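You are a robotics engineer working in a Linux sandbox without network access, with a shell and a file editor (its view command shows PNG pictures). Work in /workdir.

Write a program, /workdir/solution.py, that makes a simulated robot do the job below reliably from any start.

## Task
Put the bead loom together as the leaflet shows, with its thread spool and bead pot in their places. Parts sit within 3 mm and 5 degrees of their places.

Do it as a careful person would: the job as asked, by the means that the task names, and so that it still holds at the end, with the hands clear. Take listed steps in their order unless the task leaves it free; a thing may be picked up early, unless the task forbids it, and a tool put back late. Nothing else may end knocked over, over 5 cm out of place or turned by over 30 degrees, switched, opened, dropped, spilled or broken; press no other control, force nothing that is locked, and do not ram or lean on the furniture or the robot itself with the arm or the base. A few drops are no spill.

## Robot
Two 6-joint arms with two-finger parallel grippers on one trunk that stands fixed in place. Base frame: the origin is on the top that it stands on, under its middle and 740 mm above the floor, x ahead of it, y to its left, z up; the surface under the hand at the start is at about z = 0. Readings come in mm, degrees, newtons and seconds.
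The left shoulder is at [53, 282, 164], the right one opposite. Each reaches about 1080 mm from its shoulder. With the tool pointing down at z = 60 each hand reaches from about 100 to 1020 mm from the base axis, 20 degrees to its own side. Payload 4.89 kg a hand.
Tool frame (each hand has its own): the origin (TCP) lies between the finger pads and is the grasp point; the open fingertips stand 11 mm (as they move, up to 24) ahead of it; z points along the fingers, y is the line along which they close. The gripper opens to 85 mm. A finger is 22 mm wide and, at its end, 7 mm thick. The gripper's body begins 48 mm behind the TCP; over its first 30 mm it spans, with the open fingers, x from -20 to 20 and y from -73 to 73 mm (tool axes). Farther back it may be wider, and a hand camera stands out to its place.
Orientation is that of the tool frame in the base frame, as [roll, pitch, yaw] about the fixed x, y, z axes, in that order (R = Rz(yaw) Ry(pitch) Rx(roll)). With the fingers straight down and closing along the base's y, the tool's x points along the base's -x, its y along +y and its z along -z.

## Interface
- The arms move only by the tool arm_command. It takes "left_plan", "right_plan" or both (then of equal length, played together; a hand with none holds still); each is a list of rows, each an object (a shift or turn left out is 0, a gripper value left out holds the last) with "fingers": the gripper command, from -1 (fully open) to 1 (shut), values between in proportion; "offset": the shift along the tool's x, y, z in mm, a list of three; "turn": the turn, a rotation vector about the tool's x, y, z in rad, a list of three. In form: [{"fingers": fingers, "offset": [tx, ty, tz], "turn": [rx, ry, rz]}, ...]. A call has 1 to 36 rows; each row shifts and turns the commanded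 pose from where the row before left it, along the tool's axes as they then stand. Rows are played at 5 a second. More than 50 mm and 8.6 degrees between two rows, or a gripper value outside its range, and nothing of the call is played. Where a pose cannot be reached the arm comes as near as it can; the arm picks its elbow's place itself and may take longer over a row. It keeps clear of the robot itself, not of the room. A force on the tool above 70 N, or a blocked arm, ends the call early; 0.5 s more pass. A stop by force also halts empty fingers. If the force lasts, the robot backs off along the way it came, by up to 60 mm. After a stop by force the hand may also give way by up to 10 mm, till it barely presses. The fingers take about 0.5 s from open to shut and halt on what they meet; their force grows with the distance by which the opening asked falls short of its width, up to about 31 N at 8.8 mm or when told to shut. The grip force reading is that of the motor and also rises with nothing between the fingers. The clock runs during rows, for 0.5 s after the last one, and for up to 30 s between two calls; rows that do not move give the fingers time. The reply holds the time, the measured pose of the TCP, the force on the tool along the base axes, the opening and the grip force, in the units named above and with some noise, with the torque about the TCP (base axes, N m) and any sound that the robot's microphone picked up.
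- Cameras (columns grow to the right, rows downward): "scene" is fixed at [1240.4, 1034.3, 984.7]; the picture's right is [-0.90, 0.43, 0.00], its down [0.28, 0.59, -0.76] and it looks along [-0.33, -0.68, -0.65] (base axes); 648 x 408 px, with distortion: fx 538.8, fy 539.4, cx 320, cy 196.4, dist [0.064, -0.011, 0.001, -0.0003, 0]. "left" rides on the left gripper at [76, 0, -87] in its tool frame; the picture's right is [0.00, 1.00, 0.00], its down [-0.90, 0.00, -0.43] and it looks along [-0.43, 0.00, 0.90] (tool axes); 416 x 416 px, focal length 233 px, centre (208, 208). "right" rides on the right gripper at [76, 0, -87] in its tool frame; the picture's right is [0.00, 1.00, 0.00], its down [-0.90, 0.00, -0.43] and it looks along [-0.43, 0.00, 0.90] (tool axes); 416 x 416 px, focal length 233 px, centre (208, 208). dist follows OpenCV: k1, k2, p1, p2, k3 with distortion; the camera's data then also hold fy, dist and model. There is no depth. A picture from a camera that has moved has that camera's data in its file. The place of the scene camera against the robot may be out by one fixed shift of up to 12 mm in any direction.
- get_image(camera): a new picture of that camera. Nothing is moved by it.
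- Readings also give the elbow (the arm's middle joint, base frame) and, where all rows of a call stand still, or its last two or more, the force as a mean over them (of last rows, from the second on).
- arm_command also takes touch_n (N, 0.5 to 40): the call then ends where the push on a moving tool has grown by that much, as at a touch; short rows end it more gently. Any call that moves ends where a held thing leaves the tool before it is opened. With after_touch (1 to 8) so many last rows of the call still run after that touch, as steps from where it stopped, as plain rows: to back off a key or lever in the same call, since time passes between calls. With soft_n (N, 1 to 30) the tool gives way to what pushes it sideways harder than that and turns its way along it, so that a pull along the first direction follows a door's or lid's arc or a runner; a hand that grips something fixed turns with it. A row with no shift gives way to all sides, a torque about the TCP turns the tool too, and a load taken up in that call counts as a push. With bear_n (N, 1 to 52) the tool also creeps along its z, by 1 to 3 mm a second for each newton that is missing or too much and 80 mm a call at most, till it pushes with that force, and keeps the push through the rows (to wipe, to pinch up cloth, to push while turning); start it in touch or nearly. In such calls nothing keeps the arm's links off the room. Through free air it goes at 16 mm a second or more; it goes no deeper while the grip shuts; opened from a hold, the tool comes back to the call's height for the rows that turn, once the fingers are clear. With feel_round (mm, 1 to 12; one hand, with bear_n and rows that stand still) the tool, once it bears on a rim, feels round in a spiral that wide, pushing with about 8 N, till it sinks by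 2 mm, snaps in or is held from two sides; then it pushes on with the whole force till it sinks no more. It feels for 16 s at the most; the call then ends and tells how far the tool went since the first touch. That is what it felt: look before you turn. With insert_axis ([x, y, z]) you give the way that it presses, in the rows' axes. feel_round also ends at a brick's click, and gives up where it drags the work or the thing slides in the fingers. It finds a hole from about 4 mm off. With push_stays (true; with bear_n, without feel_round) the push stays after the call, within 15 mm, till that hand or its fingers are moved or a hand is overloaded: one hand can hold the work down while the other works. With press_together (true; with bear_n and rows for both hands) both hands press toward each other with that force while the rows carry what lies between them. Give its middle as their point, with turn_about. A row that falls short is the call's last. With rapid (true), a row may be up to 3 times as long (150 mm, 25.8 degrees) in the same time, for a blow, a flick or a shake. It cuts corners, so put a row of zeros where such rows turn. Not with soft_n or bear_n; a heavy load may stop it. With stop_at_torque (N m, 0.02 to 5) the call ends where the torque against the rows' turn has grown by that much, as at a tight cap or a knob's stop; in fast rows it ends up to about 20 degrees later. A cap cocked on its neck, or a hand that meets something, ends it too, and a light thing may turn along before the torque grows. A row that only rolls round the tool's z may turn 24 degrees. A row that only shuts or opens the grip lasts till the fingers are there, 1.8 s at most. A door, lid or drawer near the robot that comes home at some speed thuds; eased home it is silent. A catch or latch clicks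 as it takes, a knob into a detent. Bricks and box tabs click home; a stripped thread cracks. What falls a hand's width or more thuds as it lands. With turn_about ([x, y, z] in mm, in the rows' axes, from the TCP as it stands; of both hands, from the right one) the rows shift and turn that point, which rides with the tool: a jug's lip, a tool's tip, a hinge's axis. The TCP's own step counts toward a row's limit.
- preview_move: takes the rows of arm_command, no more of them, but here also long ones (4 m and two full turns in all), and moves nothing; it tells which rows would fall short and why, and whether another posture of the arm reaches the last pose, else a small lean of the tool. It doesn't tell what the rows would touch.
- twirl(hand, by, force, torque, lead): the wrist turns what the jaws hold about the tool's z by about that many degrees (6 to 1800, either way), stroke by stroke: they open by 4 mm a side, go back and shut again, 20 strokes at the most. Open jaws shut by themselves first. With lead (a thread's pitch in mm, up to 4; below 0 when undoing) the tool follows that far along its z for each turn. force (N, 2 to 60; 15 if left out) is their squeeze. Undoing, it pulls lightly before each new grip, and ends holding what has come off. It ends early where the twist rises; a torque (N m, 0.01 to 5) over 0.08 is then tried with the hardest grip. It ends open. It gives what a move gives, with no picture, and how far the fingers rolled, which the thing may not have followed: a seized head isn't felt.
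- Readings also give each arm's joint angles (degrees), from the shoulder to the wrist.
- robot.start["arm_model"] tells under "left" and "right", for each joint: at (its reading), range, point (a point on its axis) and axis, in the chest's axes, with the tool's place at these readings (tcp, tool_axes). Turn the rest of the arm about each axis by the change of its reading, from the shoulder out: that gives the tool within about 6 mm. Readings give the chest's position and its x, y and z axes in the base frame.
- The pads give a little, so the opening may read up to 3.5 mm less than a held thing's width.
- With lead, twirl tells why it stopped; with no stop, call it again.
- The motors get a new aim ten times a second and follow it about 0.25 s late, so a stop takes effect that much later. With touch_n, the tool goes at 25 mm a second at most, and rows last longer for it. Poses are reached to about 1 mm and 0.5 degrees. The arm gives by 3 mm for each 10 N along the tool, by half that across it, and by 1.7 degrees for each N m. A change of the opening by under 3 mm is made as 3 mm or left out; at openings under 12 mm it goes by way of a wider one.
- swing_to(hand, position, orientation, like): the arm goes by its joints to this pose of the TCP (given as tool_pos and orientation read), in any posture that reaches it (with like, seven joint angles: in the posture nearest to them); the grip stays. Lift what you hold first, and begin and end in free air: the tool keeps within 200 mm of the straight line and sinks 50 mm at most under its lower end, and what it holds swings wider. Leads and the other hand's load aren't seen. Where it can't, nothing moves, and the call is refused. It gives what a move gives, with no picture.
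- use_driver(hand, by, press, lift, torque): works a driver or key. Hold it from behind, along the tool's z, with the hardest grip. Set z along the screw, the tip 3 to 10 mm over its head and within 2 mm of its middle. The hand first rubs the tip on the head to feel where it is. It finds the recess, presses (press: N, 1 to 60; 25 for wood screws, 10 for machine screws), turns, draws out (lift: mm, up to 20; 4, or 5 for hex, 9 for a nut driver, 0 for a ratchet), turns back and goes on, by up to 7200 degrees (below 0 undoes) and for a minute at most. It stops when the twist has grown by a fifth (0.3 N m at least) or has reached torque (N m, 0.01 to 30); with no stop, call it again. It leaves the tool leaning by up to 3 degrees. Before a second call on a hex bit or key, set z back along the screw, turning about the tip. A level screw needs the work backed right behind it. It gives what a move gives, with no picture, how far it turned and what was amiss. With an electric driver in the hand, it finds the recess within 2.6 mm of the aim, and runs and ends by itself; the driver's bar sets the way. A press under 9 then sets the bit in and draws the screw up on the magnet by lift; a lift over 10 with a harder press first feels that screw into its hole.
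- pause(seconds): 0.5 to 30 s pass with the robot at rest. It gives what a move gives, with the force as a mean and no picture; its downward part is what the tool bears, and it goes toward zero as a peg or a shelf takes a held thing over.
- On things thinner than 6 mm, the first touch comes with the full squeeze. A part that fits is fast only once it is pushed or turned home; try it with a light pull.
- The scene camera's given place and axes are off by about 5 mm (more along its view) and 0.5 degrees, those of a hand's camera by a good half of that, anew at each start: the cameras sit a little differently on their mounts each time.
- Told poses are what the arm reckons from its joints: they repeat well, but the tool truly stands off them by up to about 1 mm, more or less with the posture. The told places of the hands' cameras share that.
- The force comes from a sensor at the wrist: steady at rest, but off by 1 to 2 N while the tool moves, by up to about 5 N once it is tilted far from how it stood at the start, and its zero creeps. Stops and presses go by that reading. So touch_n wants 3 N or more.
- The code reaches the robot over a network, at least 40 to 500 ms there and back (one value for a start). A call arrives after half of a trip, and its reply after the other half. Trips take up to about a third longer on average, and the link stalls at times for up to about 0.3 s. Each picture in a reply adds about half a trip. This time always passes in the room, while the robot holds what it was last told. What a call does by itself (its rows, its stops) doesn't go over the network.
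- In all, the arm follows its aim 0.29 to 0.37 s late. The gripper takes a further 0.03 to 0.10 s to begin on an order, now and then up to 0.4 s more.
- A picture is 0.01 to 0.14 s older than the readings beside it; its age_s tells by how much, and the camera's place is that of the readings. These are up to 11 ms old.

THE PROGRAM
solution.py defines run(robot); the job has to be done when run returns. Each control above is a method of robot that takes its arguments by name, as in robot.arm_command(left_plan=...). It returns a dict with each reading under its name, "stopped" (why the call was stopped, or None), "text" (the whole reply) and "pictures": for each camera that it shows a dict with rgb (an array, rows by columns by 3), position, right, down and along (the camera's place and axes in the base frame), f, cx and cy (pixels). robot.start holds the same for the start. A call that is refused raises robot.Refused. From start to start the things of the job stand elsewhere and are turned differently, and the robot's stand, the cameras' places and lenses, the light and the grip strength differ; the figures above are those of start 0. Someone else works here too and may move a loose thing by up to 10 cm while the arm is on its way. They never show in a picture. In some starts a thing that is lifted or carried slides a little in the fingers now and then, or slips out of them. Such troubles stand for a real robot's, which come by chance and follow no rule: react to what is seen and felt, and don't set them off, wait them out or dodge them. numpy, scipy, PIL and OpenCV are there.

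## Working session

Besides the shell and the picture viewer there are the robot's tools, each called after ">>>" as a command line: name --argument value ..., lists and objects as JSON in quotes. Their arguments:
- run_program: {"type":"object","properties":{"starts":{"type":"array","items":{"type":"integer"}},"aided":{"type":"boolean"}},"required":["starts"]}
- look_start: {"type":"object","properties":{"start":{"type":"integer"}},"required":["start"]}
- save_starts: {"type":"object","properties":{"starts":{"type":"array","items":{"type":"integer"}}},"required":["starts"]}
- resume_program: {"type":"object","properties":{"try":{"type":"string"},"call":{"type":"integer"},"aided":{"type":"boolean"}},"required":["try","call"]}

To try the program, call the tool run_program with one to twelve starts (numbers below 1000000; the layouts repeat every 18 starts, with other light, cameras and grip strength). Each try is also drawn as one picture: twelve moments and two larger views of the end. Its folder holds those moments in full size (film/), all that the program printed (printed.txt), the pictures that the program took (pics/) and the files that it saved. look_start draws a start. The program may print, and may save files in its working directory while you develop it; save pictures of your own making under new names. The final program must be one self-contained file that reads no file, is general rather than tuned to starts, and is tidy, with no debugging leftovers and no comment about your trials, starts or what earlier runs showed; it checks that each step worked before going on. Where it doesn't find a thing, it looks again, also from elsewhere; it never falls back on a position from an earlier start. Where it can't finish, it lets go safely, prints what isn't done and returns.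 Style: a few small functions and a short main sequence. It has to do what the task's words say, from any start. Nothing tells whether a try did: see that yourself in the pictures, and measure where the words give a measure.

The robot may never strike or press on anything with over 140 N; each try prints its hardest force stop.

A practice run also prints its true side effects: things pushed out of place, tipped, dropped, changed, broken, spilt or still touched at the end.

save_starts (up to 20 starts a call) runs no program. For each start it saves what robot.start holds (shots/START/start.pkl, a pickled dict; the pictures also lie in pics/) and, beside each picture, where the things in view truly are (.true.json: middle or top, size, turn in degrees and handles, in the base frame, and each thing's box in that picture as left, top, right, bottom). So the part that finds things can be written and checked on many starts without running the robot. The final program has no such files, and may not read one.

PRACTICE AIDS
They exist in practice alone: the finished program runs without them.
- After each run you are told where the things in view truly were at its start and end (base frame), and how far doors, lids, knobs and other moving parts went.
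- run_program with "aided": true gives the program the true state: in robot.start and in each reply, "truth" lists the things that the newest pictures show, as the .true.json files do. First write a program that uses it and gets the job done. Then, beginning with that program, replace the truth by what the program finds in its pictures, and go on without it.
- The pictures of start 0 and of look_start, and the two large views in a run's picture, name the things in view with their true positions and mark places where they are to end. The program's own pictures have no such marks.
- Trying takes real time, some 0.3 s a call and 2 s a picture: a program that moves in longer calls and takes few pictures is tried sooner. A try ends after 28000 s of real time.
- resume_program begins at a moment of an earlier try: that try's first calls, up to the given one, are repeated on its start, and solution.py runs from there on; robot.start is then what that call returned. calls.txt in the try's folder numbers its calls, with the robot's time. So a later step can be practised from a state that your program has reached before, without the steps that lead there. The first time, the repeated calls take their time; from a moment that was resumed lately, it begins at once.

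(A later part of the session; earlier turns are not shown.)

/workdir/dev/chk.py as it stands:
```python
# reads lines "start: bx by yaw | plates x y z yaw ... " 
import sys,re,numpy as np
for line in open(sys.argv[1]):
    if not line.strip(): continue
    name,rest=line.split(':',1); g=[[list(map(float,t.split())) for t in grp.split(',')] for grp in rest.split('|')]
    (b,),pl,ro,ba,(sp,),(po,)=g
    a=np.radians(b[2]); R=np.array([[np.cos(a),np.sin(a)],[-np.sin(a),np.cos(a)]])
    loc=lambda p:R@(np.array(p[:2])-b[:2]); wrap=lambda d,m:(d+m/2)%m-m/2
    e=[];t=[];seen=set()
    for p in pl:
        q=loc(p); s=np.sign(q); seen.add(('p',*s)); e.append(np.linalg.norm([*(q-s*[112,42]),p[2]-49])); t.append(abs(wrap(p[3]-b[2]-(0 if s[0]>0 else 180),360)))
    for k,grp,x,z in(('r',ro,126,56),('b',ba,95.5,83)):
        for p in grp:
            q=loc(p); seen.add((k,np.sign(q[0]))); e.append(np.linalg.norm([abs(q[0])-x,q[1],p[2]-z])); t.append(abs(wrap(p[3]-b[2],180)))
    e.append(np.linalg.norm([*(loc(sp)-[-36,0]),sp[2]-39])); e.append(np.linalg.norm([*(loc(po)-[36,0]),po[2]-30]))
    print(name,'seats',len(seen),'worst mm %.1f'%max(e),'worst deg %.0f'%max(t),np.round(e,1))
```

>>> run_program --starts '[250,251,252,253,254,255,256,257,258,263]'

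```text
start 250: the program ran to its end; ended at 864 s after 334 calls; force stops 0; side effects: none; picture: runs/044_start250/film.png
truly, at the start (base frame, mm): loom base middle [793.0, 12.0, 26.0], turned -69.0 degrees; notched side plate middle [784.0, -340.0, 46.0], turned 1.0 degrees; notched side plate middle [783.0, -294.0, 46.0], turned 1.0 degrees; notched side plate middle [782.0, -248.0, 46.0], turned 1.0 degrees; notched side plate middle [781.0, -203.0, 46.0], turned 1.0 degrees; wooden roller middle [930.0, 236.0, 22.0], turned 90.0 degrees; steel warp bar middle [823.0, 398.0, 6.0], turned -154.0 degrees; wooden roller middle [934.0, 443.0, 11.0], turned 106.0 degrees; steel warp bar middle [689.0, 266.0, 6.0], turned -15.0 degrees; purple thread spool middle [961.0, -52.0, 19.0], turned 123.0 degrees; orange bead pot middle [995.0, 122.0, 18.0], turned 155.0 degrees; leaflet middle [523.0, -236.0, 133.0], turned 92.0 degrees; leaflet middle [554.0, 235.0, 133.0], turned -90.0 degrees; slotted stand middle [783.0, -271.0, 8.0], turned 91.0 degrees
truly, at the end (base frame, mm): loom base middle [791.0, 12.0, 26.0], turned -70.0 degrees; notched side plate middle [791.0, -108.0, 49.0], turned -70.0 degrees; notched side plate middle [870.0, -79.0, 49.0], turned -69.0 degrees; notched side plate middle [792.0, 131.0, 49.0], turned 110.0 degrees; notched side plate middle [713.0, 102.0, 49.0], turned 110.0 degrees; wooden roller middle [835.0, -107.0, 56.0], turned 111.0 degrees; steel warp bar middle [825.0, -78.0, 83.0], turned 111.0 degrees; wooden roller middle [748.0, 129.0, 56.0], turned -70.0 degrees; steel warp bar middle [758.0, 101.0, 83.0], turned 110.0 degrees; purple thread spool middle [778.0, 45.0, 39.0], turned -177.0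 degrees; orange bead pot middle [804.0, -23.0, 30.0], turned 109.0 degrees; jump ring wire spool middle [400.0, -720.0, 75.0], turned 180.0 degrees
The loom is put together.

start 251: the program ran to its end; ended at 810 s after 312 calls; force stops 0; side effects: none; picture: runs/044_start251/film.png
truly, at the start (base frame, mm): loom base middle [924.0, 4.0, 26.0], turned -90.0 degrees; notched side plate middle [831.0, -344.0, 46.0], turned 14.0 degrees; notched side plate middle [820.0, -299.0, 46.0], turned 14.0 degrees; notched side plate middle [809.0, -254.0, 46.0], turned 14.0 degrees; notched side plate middle [797.0, -210.0, 46.0], turned 14.0 degrees; wooden roller middle [790.0, 83.0, 11.0], turned 161.0 degrees; steel warp bar middle [967.0, 457.0, 6.0], turned 92.0 degrees; wooden roller middle [777.0, 254.0, 11.0], turned -90.0 degrees; steel warp bar middle [948.0, 344.0, 12.0], turned 116.0 degrees; purple thread spool middle [833.0, -430.0, 19.0], turned 125.0 degrees; orange bead pot middle [733.0, -19.0, 18.0], turned 2.0 degrees; leaflet middle [586.0, -233.0, 133.0], turned 93.0 degrees; leaflet middle [554.0, 235.0, 133.0], turned -90.0 degrees; slotted stand middle [814.0, -277.0, 8.0], turned 104.0 degrees; green gemstone middle [308.0, 324.0, 12.0], turned -90.0 degrees; blue gemstone middle [308.0, 217.0, 13.0], turned -90.0 degrees
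truly, at the end (base frame, mm): loom base middle [921.0, 6.0, 26.0], turned -86.0 degrees; notched side plate middle [887.0, -109.0, 49.0], turned -86.0 degrees; notched side plate middle [971.0, -103.0, 49.0], turned -86.0 degrees; notched side plate middle [955.0, 121.0, 49.0], turned 94.0 degrees; notched side plate middle [871.0, 115.0, 49.0], turned 94.0 degrees; wooden roller middle [913.0, 132.0, 56.0], turned 94.0 degrees; steel warp bar middle [915.0, 102.0, 83.0], turned 94.0 degrees; wooden roller middle [930.0, -119.0, 56.0], turned -86.0 degrees; steel warp bar middle [929.0, -88.0, 83.0], turned 94.0 degrees; purple thread spool middle [919.0, 42.0, 39.0], turned -27.0 degrees; orange bead pot middle [925.0, -30.0, 30.0], turned 66.0 degrees; jump ring wire spool middle [400.0, -720.0, 75.0], turned 180.0 degrees
The loom is put together.

start 252: the program ran to its end; ended at 1109 s after 465 calls; force stops 0; side effects: none; picture: runs/044_start252/film.png
truly, at the start (base frame, mm): loom base middle [843.0, -49.0, 26.0], turned 89.0 degrees; notched side plate middle [826.0, -401.0, 46.0], turned 17.0 degrees; notched side plate middle [812.0, -357.0, 46.0], turned 17.0 degrees; notched side plate middle [799.0, -313.0, 46.0], turned 17.0 degrees; notched side plate middle [785.0, -269.0, 46.0], turned 17.0 degrees; wooden roller middle [971.0, 188.0, 17.0], turned 125.0 degrees; steel warp bar middle [958.0, 419.0, 6.0], turned -44.0 degrees; wooden roller middle [739.0, -46.0, 11.0], turned -175.0 degrees; steel warp bar middle [790.0, 210.0, 6.0], turned -104.0 degrees; purple thread spool middle [999.0, -105.0, 19.0], turned -143.0 degrees; orange bead pot middle [711.0, 85.0, 18.0], turned 65.0 degrees; leaflet middle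 [553.0, -268.0, 133.0], turned 98.0 degrees; leaflet middle [554.0, 185.0, 133.0], turned -90.0 degrees; slotted stand middle [806.0, -335.0, 8.0], turned 107.0 degrees; green gemstone middle [308.0, 274.0, 12.0], turned -90.0 degrees; blue gemstone middle [308.0, 167.0, 13.0], turned -90.0 degrees
truly, at the end (base frame, mm): loom base middle [843.0, -50.0, 26.0], turned 88.0 degrees; notched side plate middle [882.0, -163.0, 49.0], turned -91.0 degrees; notched side plate middle [798.0, -161.0, 49.0], turned -92.0 degrees; notched side plate middle [804.0, 63.0, 49.0], turned 88.0 degrees; notched side plate middle [888.0, 61.0, 49.0], turned 89.0 degrees; wooden roller middle [840.0, -176.0, 56.0], turned 88.0 degrees; steel warp bar middle [841.0, -145.0, 83.0], turned -92.0 degrees; wooden roller middle [846.0, 76.0, 56.0], turned 88.0 degrees; steel warp bar middle [846.0, 45.0, 83.0], turned -91.0 degrees; purple thread spool middle [842.0, -87.0, 39.0], turned 165.0 degrees; orange bead pot middle [844.0, -15.0, 30.0], turned -14.0 degrees; jump ring wire spool middle [400.0, -770.0, 75.0], turned 180.0 degrees
Setback: the plate does not go in.
Setback: the plate does not go in.
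Setback: the pot is not where it should be.
The loom is put together.

start 253: the program ran to its end; ended at 765 s after 309 calls; force stops 0; side effects: none; picture: runs/044_start253/film.png
truly, at the start (base frame, mm): loom base middle [772.0, 48.0, 26.0], turned -92.0 degrees; notched side plate middle [857.0, -290.0, 46.0], turned -11.0 degrees; notched side plate middle [866.0, -245.0, 46.0], turned -11.0 degrees; notched side plate middle [874.0, -200.0, 46.0], turned -11.0 degrees; notched side plate middle [883.0, -154.0, 46.0], turned -11.0 degrees; wooden roller middle [1028.0, 185.0, 11.0], turned 165.0 degrees; steel warp bar middle [915.0, 81.0, 6.0], turned 176.0 degrees; wooden roller middle [924.0, 238.0, 22.0], turned 89.0 degrees; steel warp bar middle [919.0, 380.0, 8.0], turned 46.0 degrees; purple thread spool middle [768.0, -259.0, 19.0], turned -132.0 degrees; orange bead pot middle [722.0, 256.0, 18.0], turned -24.0 degrees; leaflet middle [554.0, 185.0, 133.0], turned -90.0 degrees; jump ring wire spool middle [400.0, -770.0, 75.0], turned 180.0 degrees; green gemstone middle [308.0, 274.0, 12.0], turned -90.0 degrees; blue gemstone middle [308.0, 167.0, 13.0], turned -90.0 degrees; red gemstone middle [250.0, 222.0, 14.0], turned -90.0 degrees
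truly, at the end (base frame, mm): loom base middle [772.0, 48.0, 26.0], turned -92.0 degrees; notched side plate middle [811.0, -65.0, 49.0], turned -92.0 degrees; notched side plate middle [727.0, -62.0, 49.0], turned -92.0 degrees; notched side plate middle [733.0, 161.0, 49.0], turned 88.0 degrees; notched side plate middle [817.0, 159.0, 49.0], turned 88.0 degrees; wooden roller middle [768.0, -77.0, 56.0], turned 88.0 degrees; steel warp bar middle [769.0, -46.0, 83.0], turned -92.0 degrees; wooden roller middle [775.0, 173.0, 56.0], turned 88.0 degrees; steel warp bar middle [775.0, 143.0, 83.0], turned 88.0 degrees; purple thread spool middle [773.0, 84.0, 39.0], turned 102.0 degrees; orange bead pot middle [771.0, 12.0, 30.0], turned -11.0 degrees; jump ring wire spool middle [400.0, -770.0, 75.0], turned 180.0 degrees
The loom is put together.

start 254: the program ran to its end; ended at 1010 s after 379 calls; force stops 0; side effects: none; picture: runs/044_start254/film.png
truly, at the start (base frame, mm): loom base middle [870.0, 11.0, 26.0], turned 95.0 degrees; notched side plate middle [778.0, -358.0, 46.0], turned -23.0 degrees; notched side plate middle [796.0, -316.0, 46.0], turned -23.0 degrees; notched side plate middle [814.0, -274.0, 46.0], turned -23.0 degrees; notched side plate middle [831.0, -231.0, 46.0], turned -23.0 degrees; wooden roller middle [1016.0, 76.0, 11.0], turned 13.0 degrees; steel warp bar middle [682.0, 211.0, 6.0], turned -167.0 degrees; wooden roller middle [722.0, 72.0, 11.0], turned 25.0 degrees; steel warp bar middle [848.0, 190.0, 6.0], turned 75.0 degrees; purple thread spool middle [930.0, -363.0, 19.0], turned 145.0 degrees; orange bead pot middle [746.0, 256.0, 18.0], turned -80.0 degrees; leaflet middle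 [575.0, -221.0, 133.0], turned 93.0 degrees; leaflet middle [554.0, 235.0, 133.0], turned -90.0 degrees; slotted stand middle [805.0, -295.0, 8.0], turned 67.0 degrees; blue gemstone middle [308.0, 217.0, 13.0], turned -90.0 degrees; green gemstone middle [308.0, 324.0, 12.0], turned -90.0 degrees
truly, at the end (base frame, mm): loom base middle [871.0, 12.0, 26.0], turned 95.0 degrees; notched side plate middle [838.0, -104.0, 49.0], turned -85.0 degrees; notched side plate middle [922.0, -97.0, 49.0], turned -86.0 degrees; notched side plate middle [904.0, 127.0, 49.0], turned 95.0 degrees; notched side plate middle [820.0, 120.0, 49.0], turned 95.0 degrees; wooden roller middle [881.0, -114.0, 56.0], turned 95.0 degrees; steel warp bar middle [863.0, 106.0, 83.0], turned 95.0 degrees; wooden roller middle [861.0, 137.0, 56.0], turned 95.0 degrees; steel warp bar middle [878.0, -83.0, 83.0], turned 95.0 degrees; purple thread spool middle [874.0, -25.0, 39.0], turned 79.0 degrees; orange bead pot middle [868.0, 47.0, 30.0], turned 15.0 degrees; jump ring wire spool middle [400.0, -720.0, 75.0], turned 180.0 degrees
Setback: the plate does not go in.
The loom is put together.

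start 255: the program ran to its end; ended at 890 s after 342 calls; force stops 0; side effects: none; picture: runs/044_start255/film.png
truly, at the start (base frame, mm): loom base middle [843.0, -47.0, 26.0], turned 90.0 degrees; notched side plate middle [980.0, -391.0, 46.0], turned 34.0 degrees; notched side plate middle [955.0, -353.0, 46.0], turned 34.0 degrees; notched side plate middle [929.0, -315.0, 46.0], turned 34.0 degrees; notched side plate middle [903.0, -277.0, 46.0], turned 34.0 degrees; wooden roller middle [997.0, -39.0, 11.0], turned -103.0 degrees; steel warp bar middle [911.0, 202.0, 12.0], turned -176.0 degrees; wooden roller middle [747.0, 311.0, 11.0], turned -171.0 degrees; steel warp bar middle [939.0, 412.0, 6.0], turned 59.0 degrees; purple thread spool middle [764.0, -273.0, 19.0], turned -132.0 degrees; orange bead pot middle [769.0, 172.0, 18.0], turned 142.0 degrees; leaflet middle [550.0, -265.0, 133.0], turned 96.0 degrees; leaflet middle [554.0, 185.0, 133.0], turned -90.0 degrees; small stone tray middle [250.0, -302.0, 6.0], turned -90.0 degrees; brass collar middle [263.0, -40.0, 24.0], turned -90.0 degrees; green gemstone middle [308.0, 274.0, 12.0], turned -90.0 degrees
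truly, at the end (base frame, mm): loom base middle [842.0, -47.0, 26.0], turned 90.0 degrees; notched side plate middle [884.0, 65.0, 49.0], turned 90.0 degrees; notched side plate middle [800.0, 65.0, 49.0], turned 89.0 degrees; notched side plate middle [884.0, -159.0, 49.0], turned -90.0 degrees; notched side plate middle [799.0, -158.0, 49.0], turned -90.0 degrees; wooden roller middle [841.0, -172.0, 56.0], turned -90.0 degrees; steel warp bar middle [842.0, -141.0, 83.0], turned -90.0 degrees; wooden roller middle [843.0, 79.0, 56.0], turned -90.0 degrees; steel warp bar middle [842.0, 48.0, 83.0], turned -90.0 degrees; purple thread spool middle [842.0, -83.0, 39.0], turned -110.0 degrees; orange bead pot middle [842.0, -11.0, 30.0], turned 73.0 degrees; jump ring wire spool middle [400.0, -770.0, 75.0], turned 180.0 degrees
Setback: the bar is not where it should be.
The loom is put together.

start 256: the program ran to its end; ended at 868 s after 326 calls; force stops 0; side effects: none; picture: runs/044_start256/film.png
truly, at the start (base frame, mm): loom base middle [875.0, -14.0, 26.0], turned -90.0 degrees; notched side plate middle [934.0, -385.0, 46.0], turned 18.0 degrees; notched side plate middle [920.0, -341.0, 46.0], turned 18.0 degrees; notched side plate middle [906.0, -297.0, 46.0], turned 18.0 degrees; notched side plate middle [892.0, -253.0, 46.0], turned 18.0 degrees; wooden roller middle [794.0, 337.0, 11.0], turned 78.0 degrees; steel warp bar middle [894.0, 182.0, 6.0], turned -90.0 degrees; wooden roller middle [793.0, 267.0, 11.0], turned -82.0 degrees; steel warp bar middle [868.0, 440.0, 6.0], turned -73.0 degrees; purple thread spool middle [1023.0, -230.0, 19.0], turned 141.0 degrees; orange bead pot middle [747.0,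 198.0, 18.0], turned 24.0 degrees; leaflet middle [554.0, 235.0, 133.0], turned -90.0 degrees; jump ring wire spool middle [400.0, -720.0, 75.0], turned -180.0 degrees; blue gemstone middle [308.0, 217.0, 13.0], turned -90.0 degrees; green gemstone middle [308.0, 324.0, 12.0], turned -90.0 degrees; red sorting dish middle [270.0, -860.0, 76.0], turned -180.0 degrees
truly, at the end (base frame, mm): loom base middle [875.0, -14.0, 26.0], turned -90.0 degrees; notched side plate middle [833.0, -126.0, 49.0], turned -90.0 degrees; notched side plate middle [833.0, 97.0, 49.0], turned 90.0 degrees; notched side plate middle [917.0, 98.0, 49.0], turned 90.0 degrees; notched side plate middle [918.0, -126.0, 49.0], turned -90.0 degrees; wooden roller middle [875.0, -140.0, 56.0], turned -90.0 degrees; steel warp bar middle [875.0, -109.0, 83.0], turned -90.0 degrees; wooden roller middle [874.0, 111.0, 56.0], turned 90.0 degrees; steel warp bar middle [875.0, 81.0, 83.0], turned -90.0 degrees; purple thread spool middle [875.0, 21.0, 39.0], turned -178.0 degrees; orange bead pot middle [876.0, -51.0, 30.0], turned 65.0 degrees; jump ring wire spool middle [400.0, -720.0, 75.0], turned -180.0 degrees
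The loom is put together.

start 257: the program ran to its end; ended at 879 s after 341 calls; force stops 0; side effects: none; picture: runs/044_start257/film.png
truly, at the start (base frame, mm): loom base middle [826.0, 49.0, 26.0], turned 100.0 degrees; notched side plate middle [857.0, -327.0, 46.0], turned 9.0 degrees; notched side plate middle [850.0, -282.0, 46.0], turned 9.0 degrees; notched side plate middle [843.0, -236.0, 46.0], turned 9.0 degrees; notched side plate middle [835.0, -191.0, 46.0], turned 9.0 degrees; wooden roller middle [984.0, 34.0, 11.0], turned 44.0 degrees; steel warp bar middle [991.0, 285.0, 6.0], turned -38.0 degrees; wooden roller middle [930.0, 551.0, 12.0], turned 104.0 degrees; steel warp bar middle [824.0, 463.0, 6.0], turned -24.0 degrees; purple thread spool middle [699.0, 36.0, 19.0], turned 159.0 degrees; orange bead pot middle [833.0, 327.0, 18.0], turned -25.0 degrees; leaflet middle [527.0, -200.0, 133.0], turned 87.0 degrees; leaflet middle [554.0, 285.0, 133.0], turned -90.0 degrees; slotted stand middle [846.0, -259.0, 8.0], turned 99.0 degrees; blue gemstone middle [308.0, 267.0, 13.0], turned -90.0 degrees; green gemstone middle [308.0, 374.0, 12.0], turned -90.0 degrees
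truly, at the end (base frame, mm): loom base middle [827.0, 49.0, 26.0], turned 99.0 degrees; notched side plate middle [804.0, -68.0, 49.0], turned -81.0 degrees; notched side plate middle [767.0, 153.0, 49.0], turned 100.0 degrees; notched side plate middle [887.0, -54.0, 49.0], turned -81.0 degrees; notched side plate middle [849.0, 167.0, 49.0], turned 100.0 degrees; wooden roller middle [847.0, -75.0, 56.0], turned 99.0 degrees; steel warp bar middle [843.0, -44.0, 83.0], turned -81.0 degrees; wooden roller middle [806.0, 174.0, 56.0], turned -80.0 degrees; steel warp bar middle [811.0, 144.0, 83.0], turned 100.0 degrees; purple thread spool middle [833.0, 15.0, 39.0], turned -44.0 degrees; orange bead pot middle [821.0, 85.0, 30.0], turned 93.0 degrees; jump ring wire spool middle [400.0, -670.0, 75.0], turned 180.0 degrees
Setback: the roller slipped out of the fingers.
The loom is put together.

start 258: the program ran to its end; ended at 1271 s after 497 calls; force stops 0; side effects: none; picture: runs/044_start258/film.png
truly, at the start (base frame, mm): loom base middle [834.0, -77.0, 26.0], turned 79.0 degrees; notched side plate middle [811.0, -447.0, 46.0], turned 4.0 degrees; notched side plate middle [807.0, -401.0, 46.0], turned 4.0 degrees; notched side plate middle [803.0, -355.0, 46.0], turned 4.0 degrees; notched side plate middle [800.0, -309.0, 46.0], turned 4.0 degrees; wooden roller middle [979.0, -69.0, 11.0], turned -156.0 degrees; steel warp bar middle [752.0, 262.0, 6.0], turned -159.0 degrees; wooden roller middle [1001.0, 51.0, 11.0], turned -64.0 degrees; steel warp bar middle [887.0, 334.0, 6.0], turned -98.0 degrees; purple thread spool middle [841.0, -562.0, 19.0], turned 11.0 degrees; orange bead pot middle [824.0, 201.0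, 18.0], turned -111.0 degrees; leaflet middle [554.0, 135.0, 133.0], turned -90.0 degrees; leaflet middle [540.0, -339.0, 133.0], turned 86.0 degrees; green gemstone middle [308.0, 224.0, 12.0], turned -90.0 degrees; slotted stand middle [805.0, -378.0, 8.0], turned 94.0 degrees; blue gemstone middle [308.0, 117.0, 13.0], turned -90.0 degrees
truly, at the end (base frame, mm): loom base middle [834.0, -77.0, 26.0], turned 79.0 degrees; notched side plate middle [770.0, -179.0, 49.0], turned -101.0 degrees; notched side plate middle [853.0, -195.0, 49.0], turned -101.0 degrees; notched side plate middle [814.0, 41.0, 49.0], turned 79.0 degrees; notched side plate middle [897.0, 25.0, 49.0], turned 79.0 degrees; wooden roller middle [810.0, -201.0, 56.0], turned -101.0 degrees; steel warp bar middle [852.0, 16.0, 83.0], turned 79.0 degrees; wooden roller middle [859.0, 46.0, 56.0], turned -101.0 degrees; steel warp bar middle [815.0, -171.0, 83.0], turned -101.0 degrees; purple thread spool middle [827.0, -113.0, 39.0], turned -45.0 degrees; orange bead pot middle [841.0, -42.0, 30.0], turned -84.0 degrees
Setback: the plate does not go in.
Setback: the plate does not go in.
Setback: the plate does not go in.
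The loom is put together.

start 263: the program ran to its end; ended at 1338 s after 546 calls; force stops 0; side effects: none; picture: runs/044_start263/film.png
truly, at the start (base frame, mm): loom base middle [821.0, -89.0, 26.0], turned 97.0 degrees; notched side plate middle [961.0, -477.0, 46.0], turned 26.0 degrees; notched side plate middle [942.0, -436.0, 46.0], turned 26.0 degrees; notched side plate middle [922.0, -394.0, 46.0], turned 26.0 degrees; notched side plate middle [902.0, -353.0, 46.0], turned 26.0 degrees; wooden roller middle [739.0, 220.0, 11.0], turned -120.0 degrees; steel warp bar middle [934.0, 353.0, 6.0], turned -117.0 degrees; wooden roller middle [989.0, 37.0, 11.0], turned -82.0 degrees; steel warp bar middle [858.0, 210.0, 12.0], turned 49.0 degrees; purple thread spool middle [996.0, -215.0, 19.0], turned -109.0 degrees; orange bead pot middle [804.0, 127.0, 18.0], turned -81.0 degrees; leaflet middle [554.0, 135.0, 133.0], turned -90.0 degrees; jump ring wire spool middle [400.0, -820.0, 75.0], turned 180.0 degrees; blue gemstone middle [308.0, 117.0, 13.0], turned -90.0 degrees; white gemstone middle [305.0, -393.0, 12.0], turned -90.0 degrees; leaflet middle [534.0, -322.0, 133.0], turned 91.0 degrees
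truly, at the end (base frame, mm): loom base middle [821.0, -86.0, 26.0], turned 97.0 degrees; notched side plate middle [766.0, 20.0, 49.0], turned 96.0 degrees; notched side plate middle [791.0, -203.0, 49.0], turned -83.0 degrees; notched side plate middle [850.0, 29.0, 49.0], turned 96.0 degrees; notched side plate middle [875.0, -193.0, 49.0], turned -84.0 degrees; wooden roller middle [807.0, 39.0, 56.0], turned 96.0 degrees; steel warp bar middle [809.0, 8.0, 83.0], turned -84.0 degrees; wooden roller middle [835.0, -212.0, 56.0], turned -83.0 degrees; steel warp bar middle [832.0, -181.0, 83.0], turned 97.0 degrees; purple thread spool middle [824.0, -123.0, 39.0], turned -94.0 degrees; orange bead pot middle [816.0, -51.0, 30.0], turned -95.0 degrees
Setback: the plate does not go in.
Setback: the plate does not go in.
Setback: the plate does not go in.
Setback: the roller is not where it should be.
The loom is put together.
```

```bash
cd /workdir && cmp solution.py /tmp/final_044.py && echo same; cat > /tmp/b044.txt <<'EOF'
250: 791 12 -70|791 -108 49 -70,870 -79 49 -69,792 131 49 110,713 102 49 110|835 -107 56 111,748 129 56 -70|825 -78 83 111,758 101 83 110|778 45 39|804 -23 30
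251: 921 6 -86|887 -109 49 -86,971 -103 49 -86,955 121 49 94,871 115 49 94|913 132 56 94,930 -119 56 -86|915 102 83 94,929 -88 83 94|919 42 39|925 -30 30
252: 843 -50 88|882 -163 49 -91,798 -161 49 -92,804 63 49 88,888 61 49 89|840 -176 56 88,846 76 56 88|841 -145 83 -92,846 45 83 -91|842 -87 39|844 -15 30
253: 772 48 -92|811 -65 49 -92,727 -62 49 -92,733 161 49 88,817 159 49 88|768 -77 56 88,775 173 56 88|769 -46 83 -92,775 143 83 88|773 84 39|771 12 30
254: 871 12 95|838 -104 49 -85,922 -97 49 -86,904 127 49 95,820 120 49 95|881 -114 56 95,861 137 56 95|863 106 83 95,878 -83 83 95|874 -25 39|868 47 30
255: 842 -47 90|884 65 49 90,800 65 49 89,884 -159 49 -90,799 -158 49 -90|841 -172 56 -90,843 79 56 -90|842 -141 83 -90,842 48 83 -90|842 -83 39|842 -11 30
256: 875 -14 -90|833 -126 49 -90,833 97 49 90,917 98 49 90,918 -126 49 -90|875 -140 56 -90,874 111 56 90|875 -109 83 -90,875 81 83 -90|875 21 39|876 -51 30
257: 827 49 99|804 -68 49 -81,767 153 49 100,887 -54 49 -81,849 167 49 100|847 -75 56 99,806 174 56 -80|843 -44 83 -81,811 144 83 100|833 15 39|821 85 30
258: 834 -77 79|770 -179 49 -101,853 -195 49 -101,814 41 49 79,897 25 49 79|810 -201 56 -101,859 46 56 -101|852 16 83 79,815 -171 83 -101|827 -113 39|841 -42 30
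263: 821 -86 97|766 20 49 96,791 -203 49 -83,850 29 49 96,875 -193 49 -84|807 39 56 96,835 -212 56 -83|809 8 83 -84,832 -181 83 97|824 -123 39|816 -51 30
EOF
python3 dev/chk.py /tmp/b044.txt; python3 -m py_compile solution.py && echo compiled; grep -nE "open\(|truth|pickle|imwrite|imread|np\.load|np\.save" solution.py | head
```

```text
same
250 seats 8 worst mm 1.4 worst deg 1 [1.2 1.2 0.6 0.9 1.1 1.4 1.4 0.8 1.1 1.4]
251 seats 8 worst mm 1.8 worst deg 0 [0.4 0.4 0.4 0.4 0.8 0.7 1.  1.8 0.5 1.5]
252 seats 8 worst mm 1.4 worst deg 1 [1.  1.  1.  1.  1.4 1.4 1.4 0.6 1.1 1. ]
253 seats 8 worst mm 1.7 worst deg 0 [1.  1.  1.  1.  1.  1.7 1.5 0.6 0.3 0.3]
254 seats 8 worst mm 1.3 worst deg 1 [1.2 1.2 1.  0.6 1.1 1.1 1.2 1.3 1.1 0.9]
255 seats 8 worst mm 1.5 worst deg 1 [0.  0.  0.  1.4 1.4 1.  1.5 0.5 0.  0. ]
256 seats 8 worst mm 1.4 worst deg 0 [0.  1.  0.  1.  0.  1.4 0.5 0.5 1.  1.4]
257 seats 8 worst mm 2.1 worst deg 1 [1.  1.  1.4 2.1 0.5 1.4 1.7 1.3 1.6 0.6]
258 seats 8 worst mm 1.4 worst deg 0 [1.4 0.9 0.1 0.4 0.3 1.2 0.8 0.8 0.7 0.4]
263 seats 8 worst mm 2.1 worst deg 1 [0.3 2.1 1.6 1.6 1.4 1.6 0.9 0.7 1.9 1. ]
compiled
```

```bash
cd /workdir && cat dev/chk.py; ls; ls -d tries/* 2>/dev/null | tail -15
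```

```text
# reads lines "start: bx by yaw | plates x y z yaw ... " 
import sys,re,numpy as np
for line in open(sys.argv[1]):
    if not line.strip(): continue
    name,rest=line.split(':',1); g=[[list(map(float,t.split())) for t in grp.split(',')] for grp in rest.split('|')]
    (b,),pl,ro,ba,(sp,),(po,)=g
    a=np.radians(b[2]); R=np.array([[np.cos(a),np.sin(a)],[-np.sin(a),np.cos(a)]])
    loc=lambda p:R@(np.array(p[:2])-b[:2]); wrap=lambda d,m:(d+m/2)%m-m/2
    e=[];t=[];seen=set()
    for p in pl:
        q=loc(p); s=np.sign(q); seen.add(('p',*s)); e.append(np.linalg.norm([*(q-s*[112,42]),p[2]-49])); t.append(abs(wrap(p[3]-b[2]-(0 if s[0]>0 else 180),360)))
    for k,grp,x,z in(('r',ro,126,56),('b',ba,95.5,83)):
        for p in grp:
            q=loc(p); seen.add((k,np.sign(q[0]))); e.append(np.linalg.norm([abs(q[0])-x,q[1],p[2]-z])); t.append(abs(wrap(p[3]-b[2],180)))
    e.append(np.linalg.norm([*(loc(sp)-[-36,0]),sp[2]-39])); e.append(np.linalg.norm([*(loc(po)-[36,0]),po[2]-30]))
    print(name,'seats',len(seen),'worst mm %.1f'%max(e),'worst deg %.0f'%max(t),np.round(e,1))
__pycache__
dev
log.txt
montage.py
pics
runs
shots
solution.py
solution_all.py
src
start0
v
```

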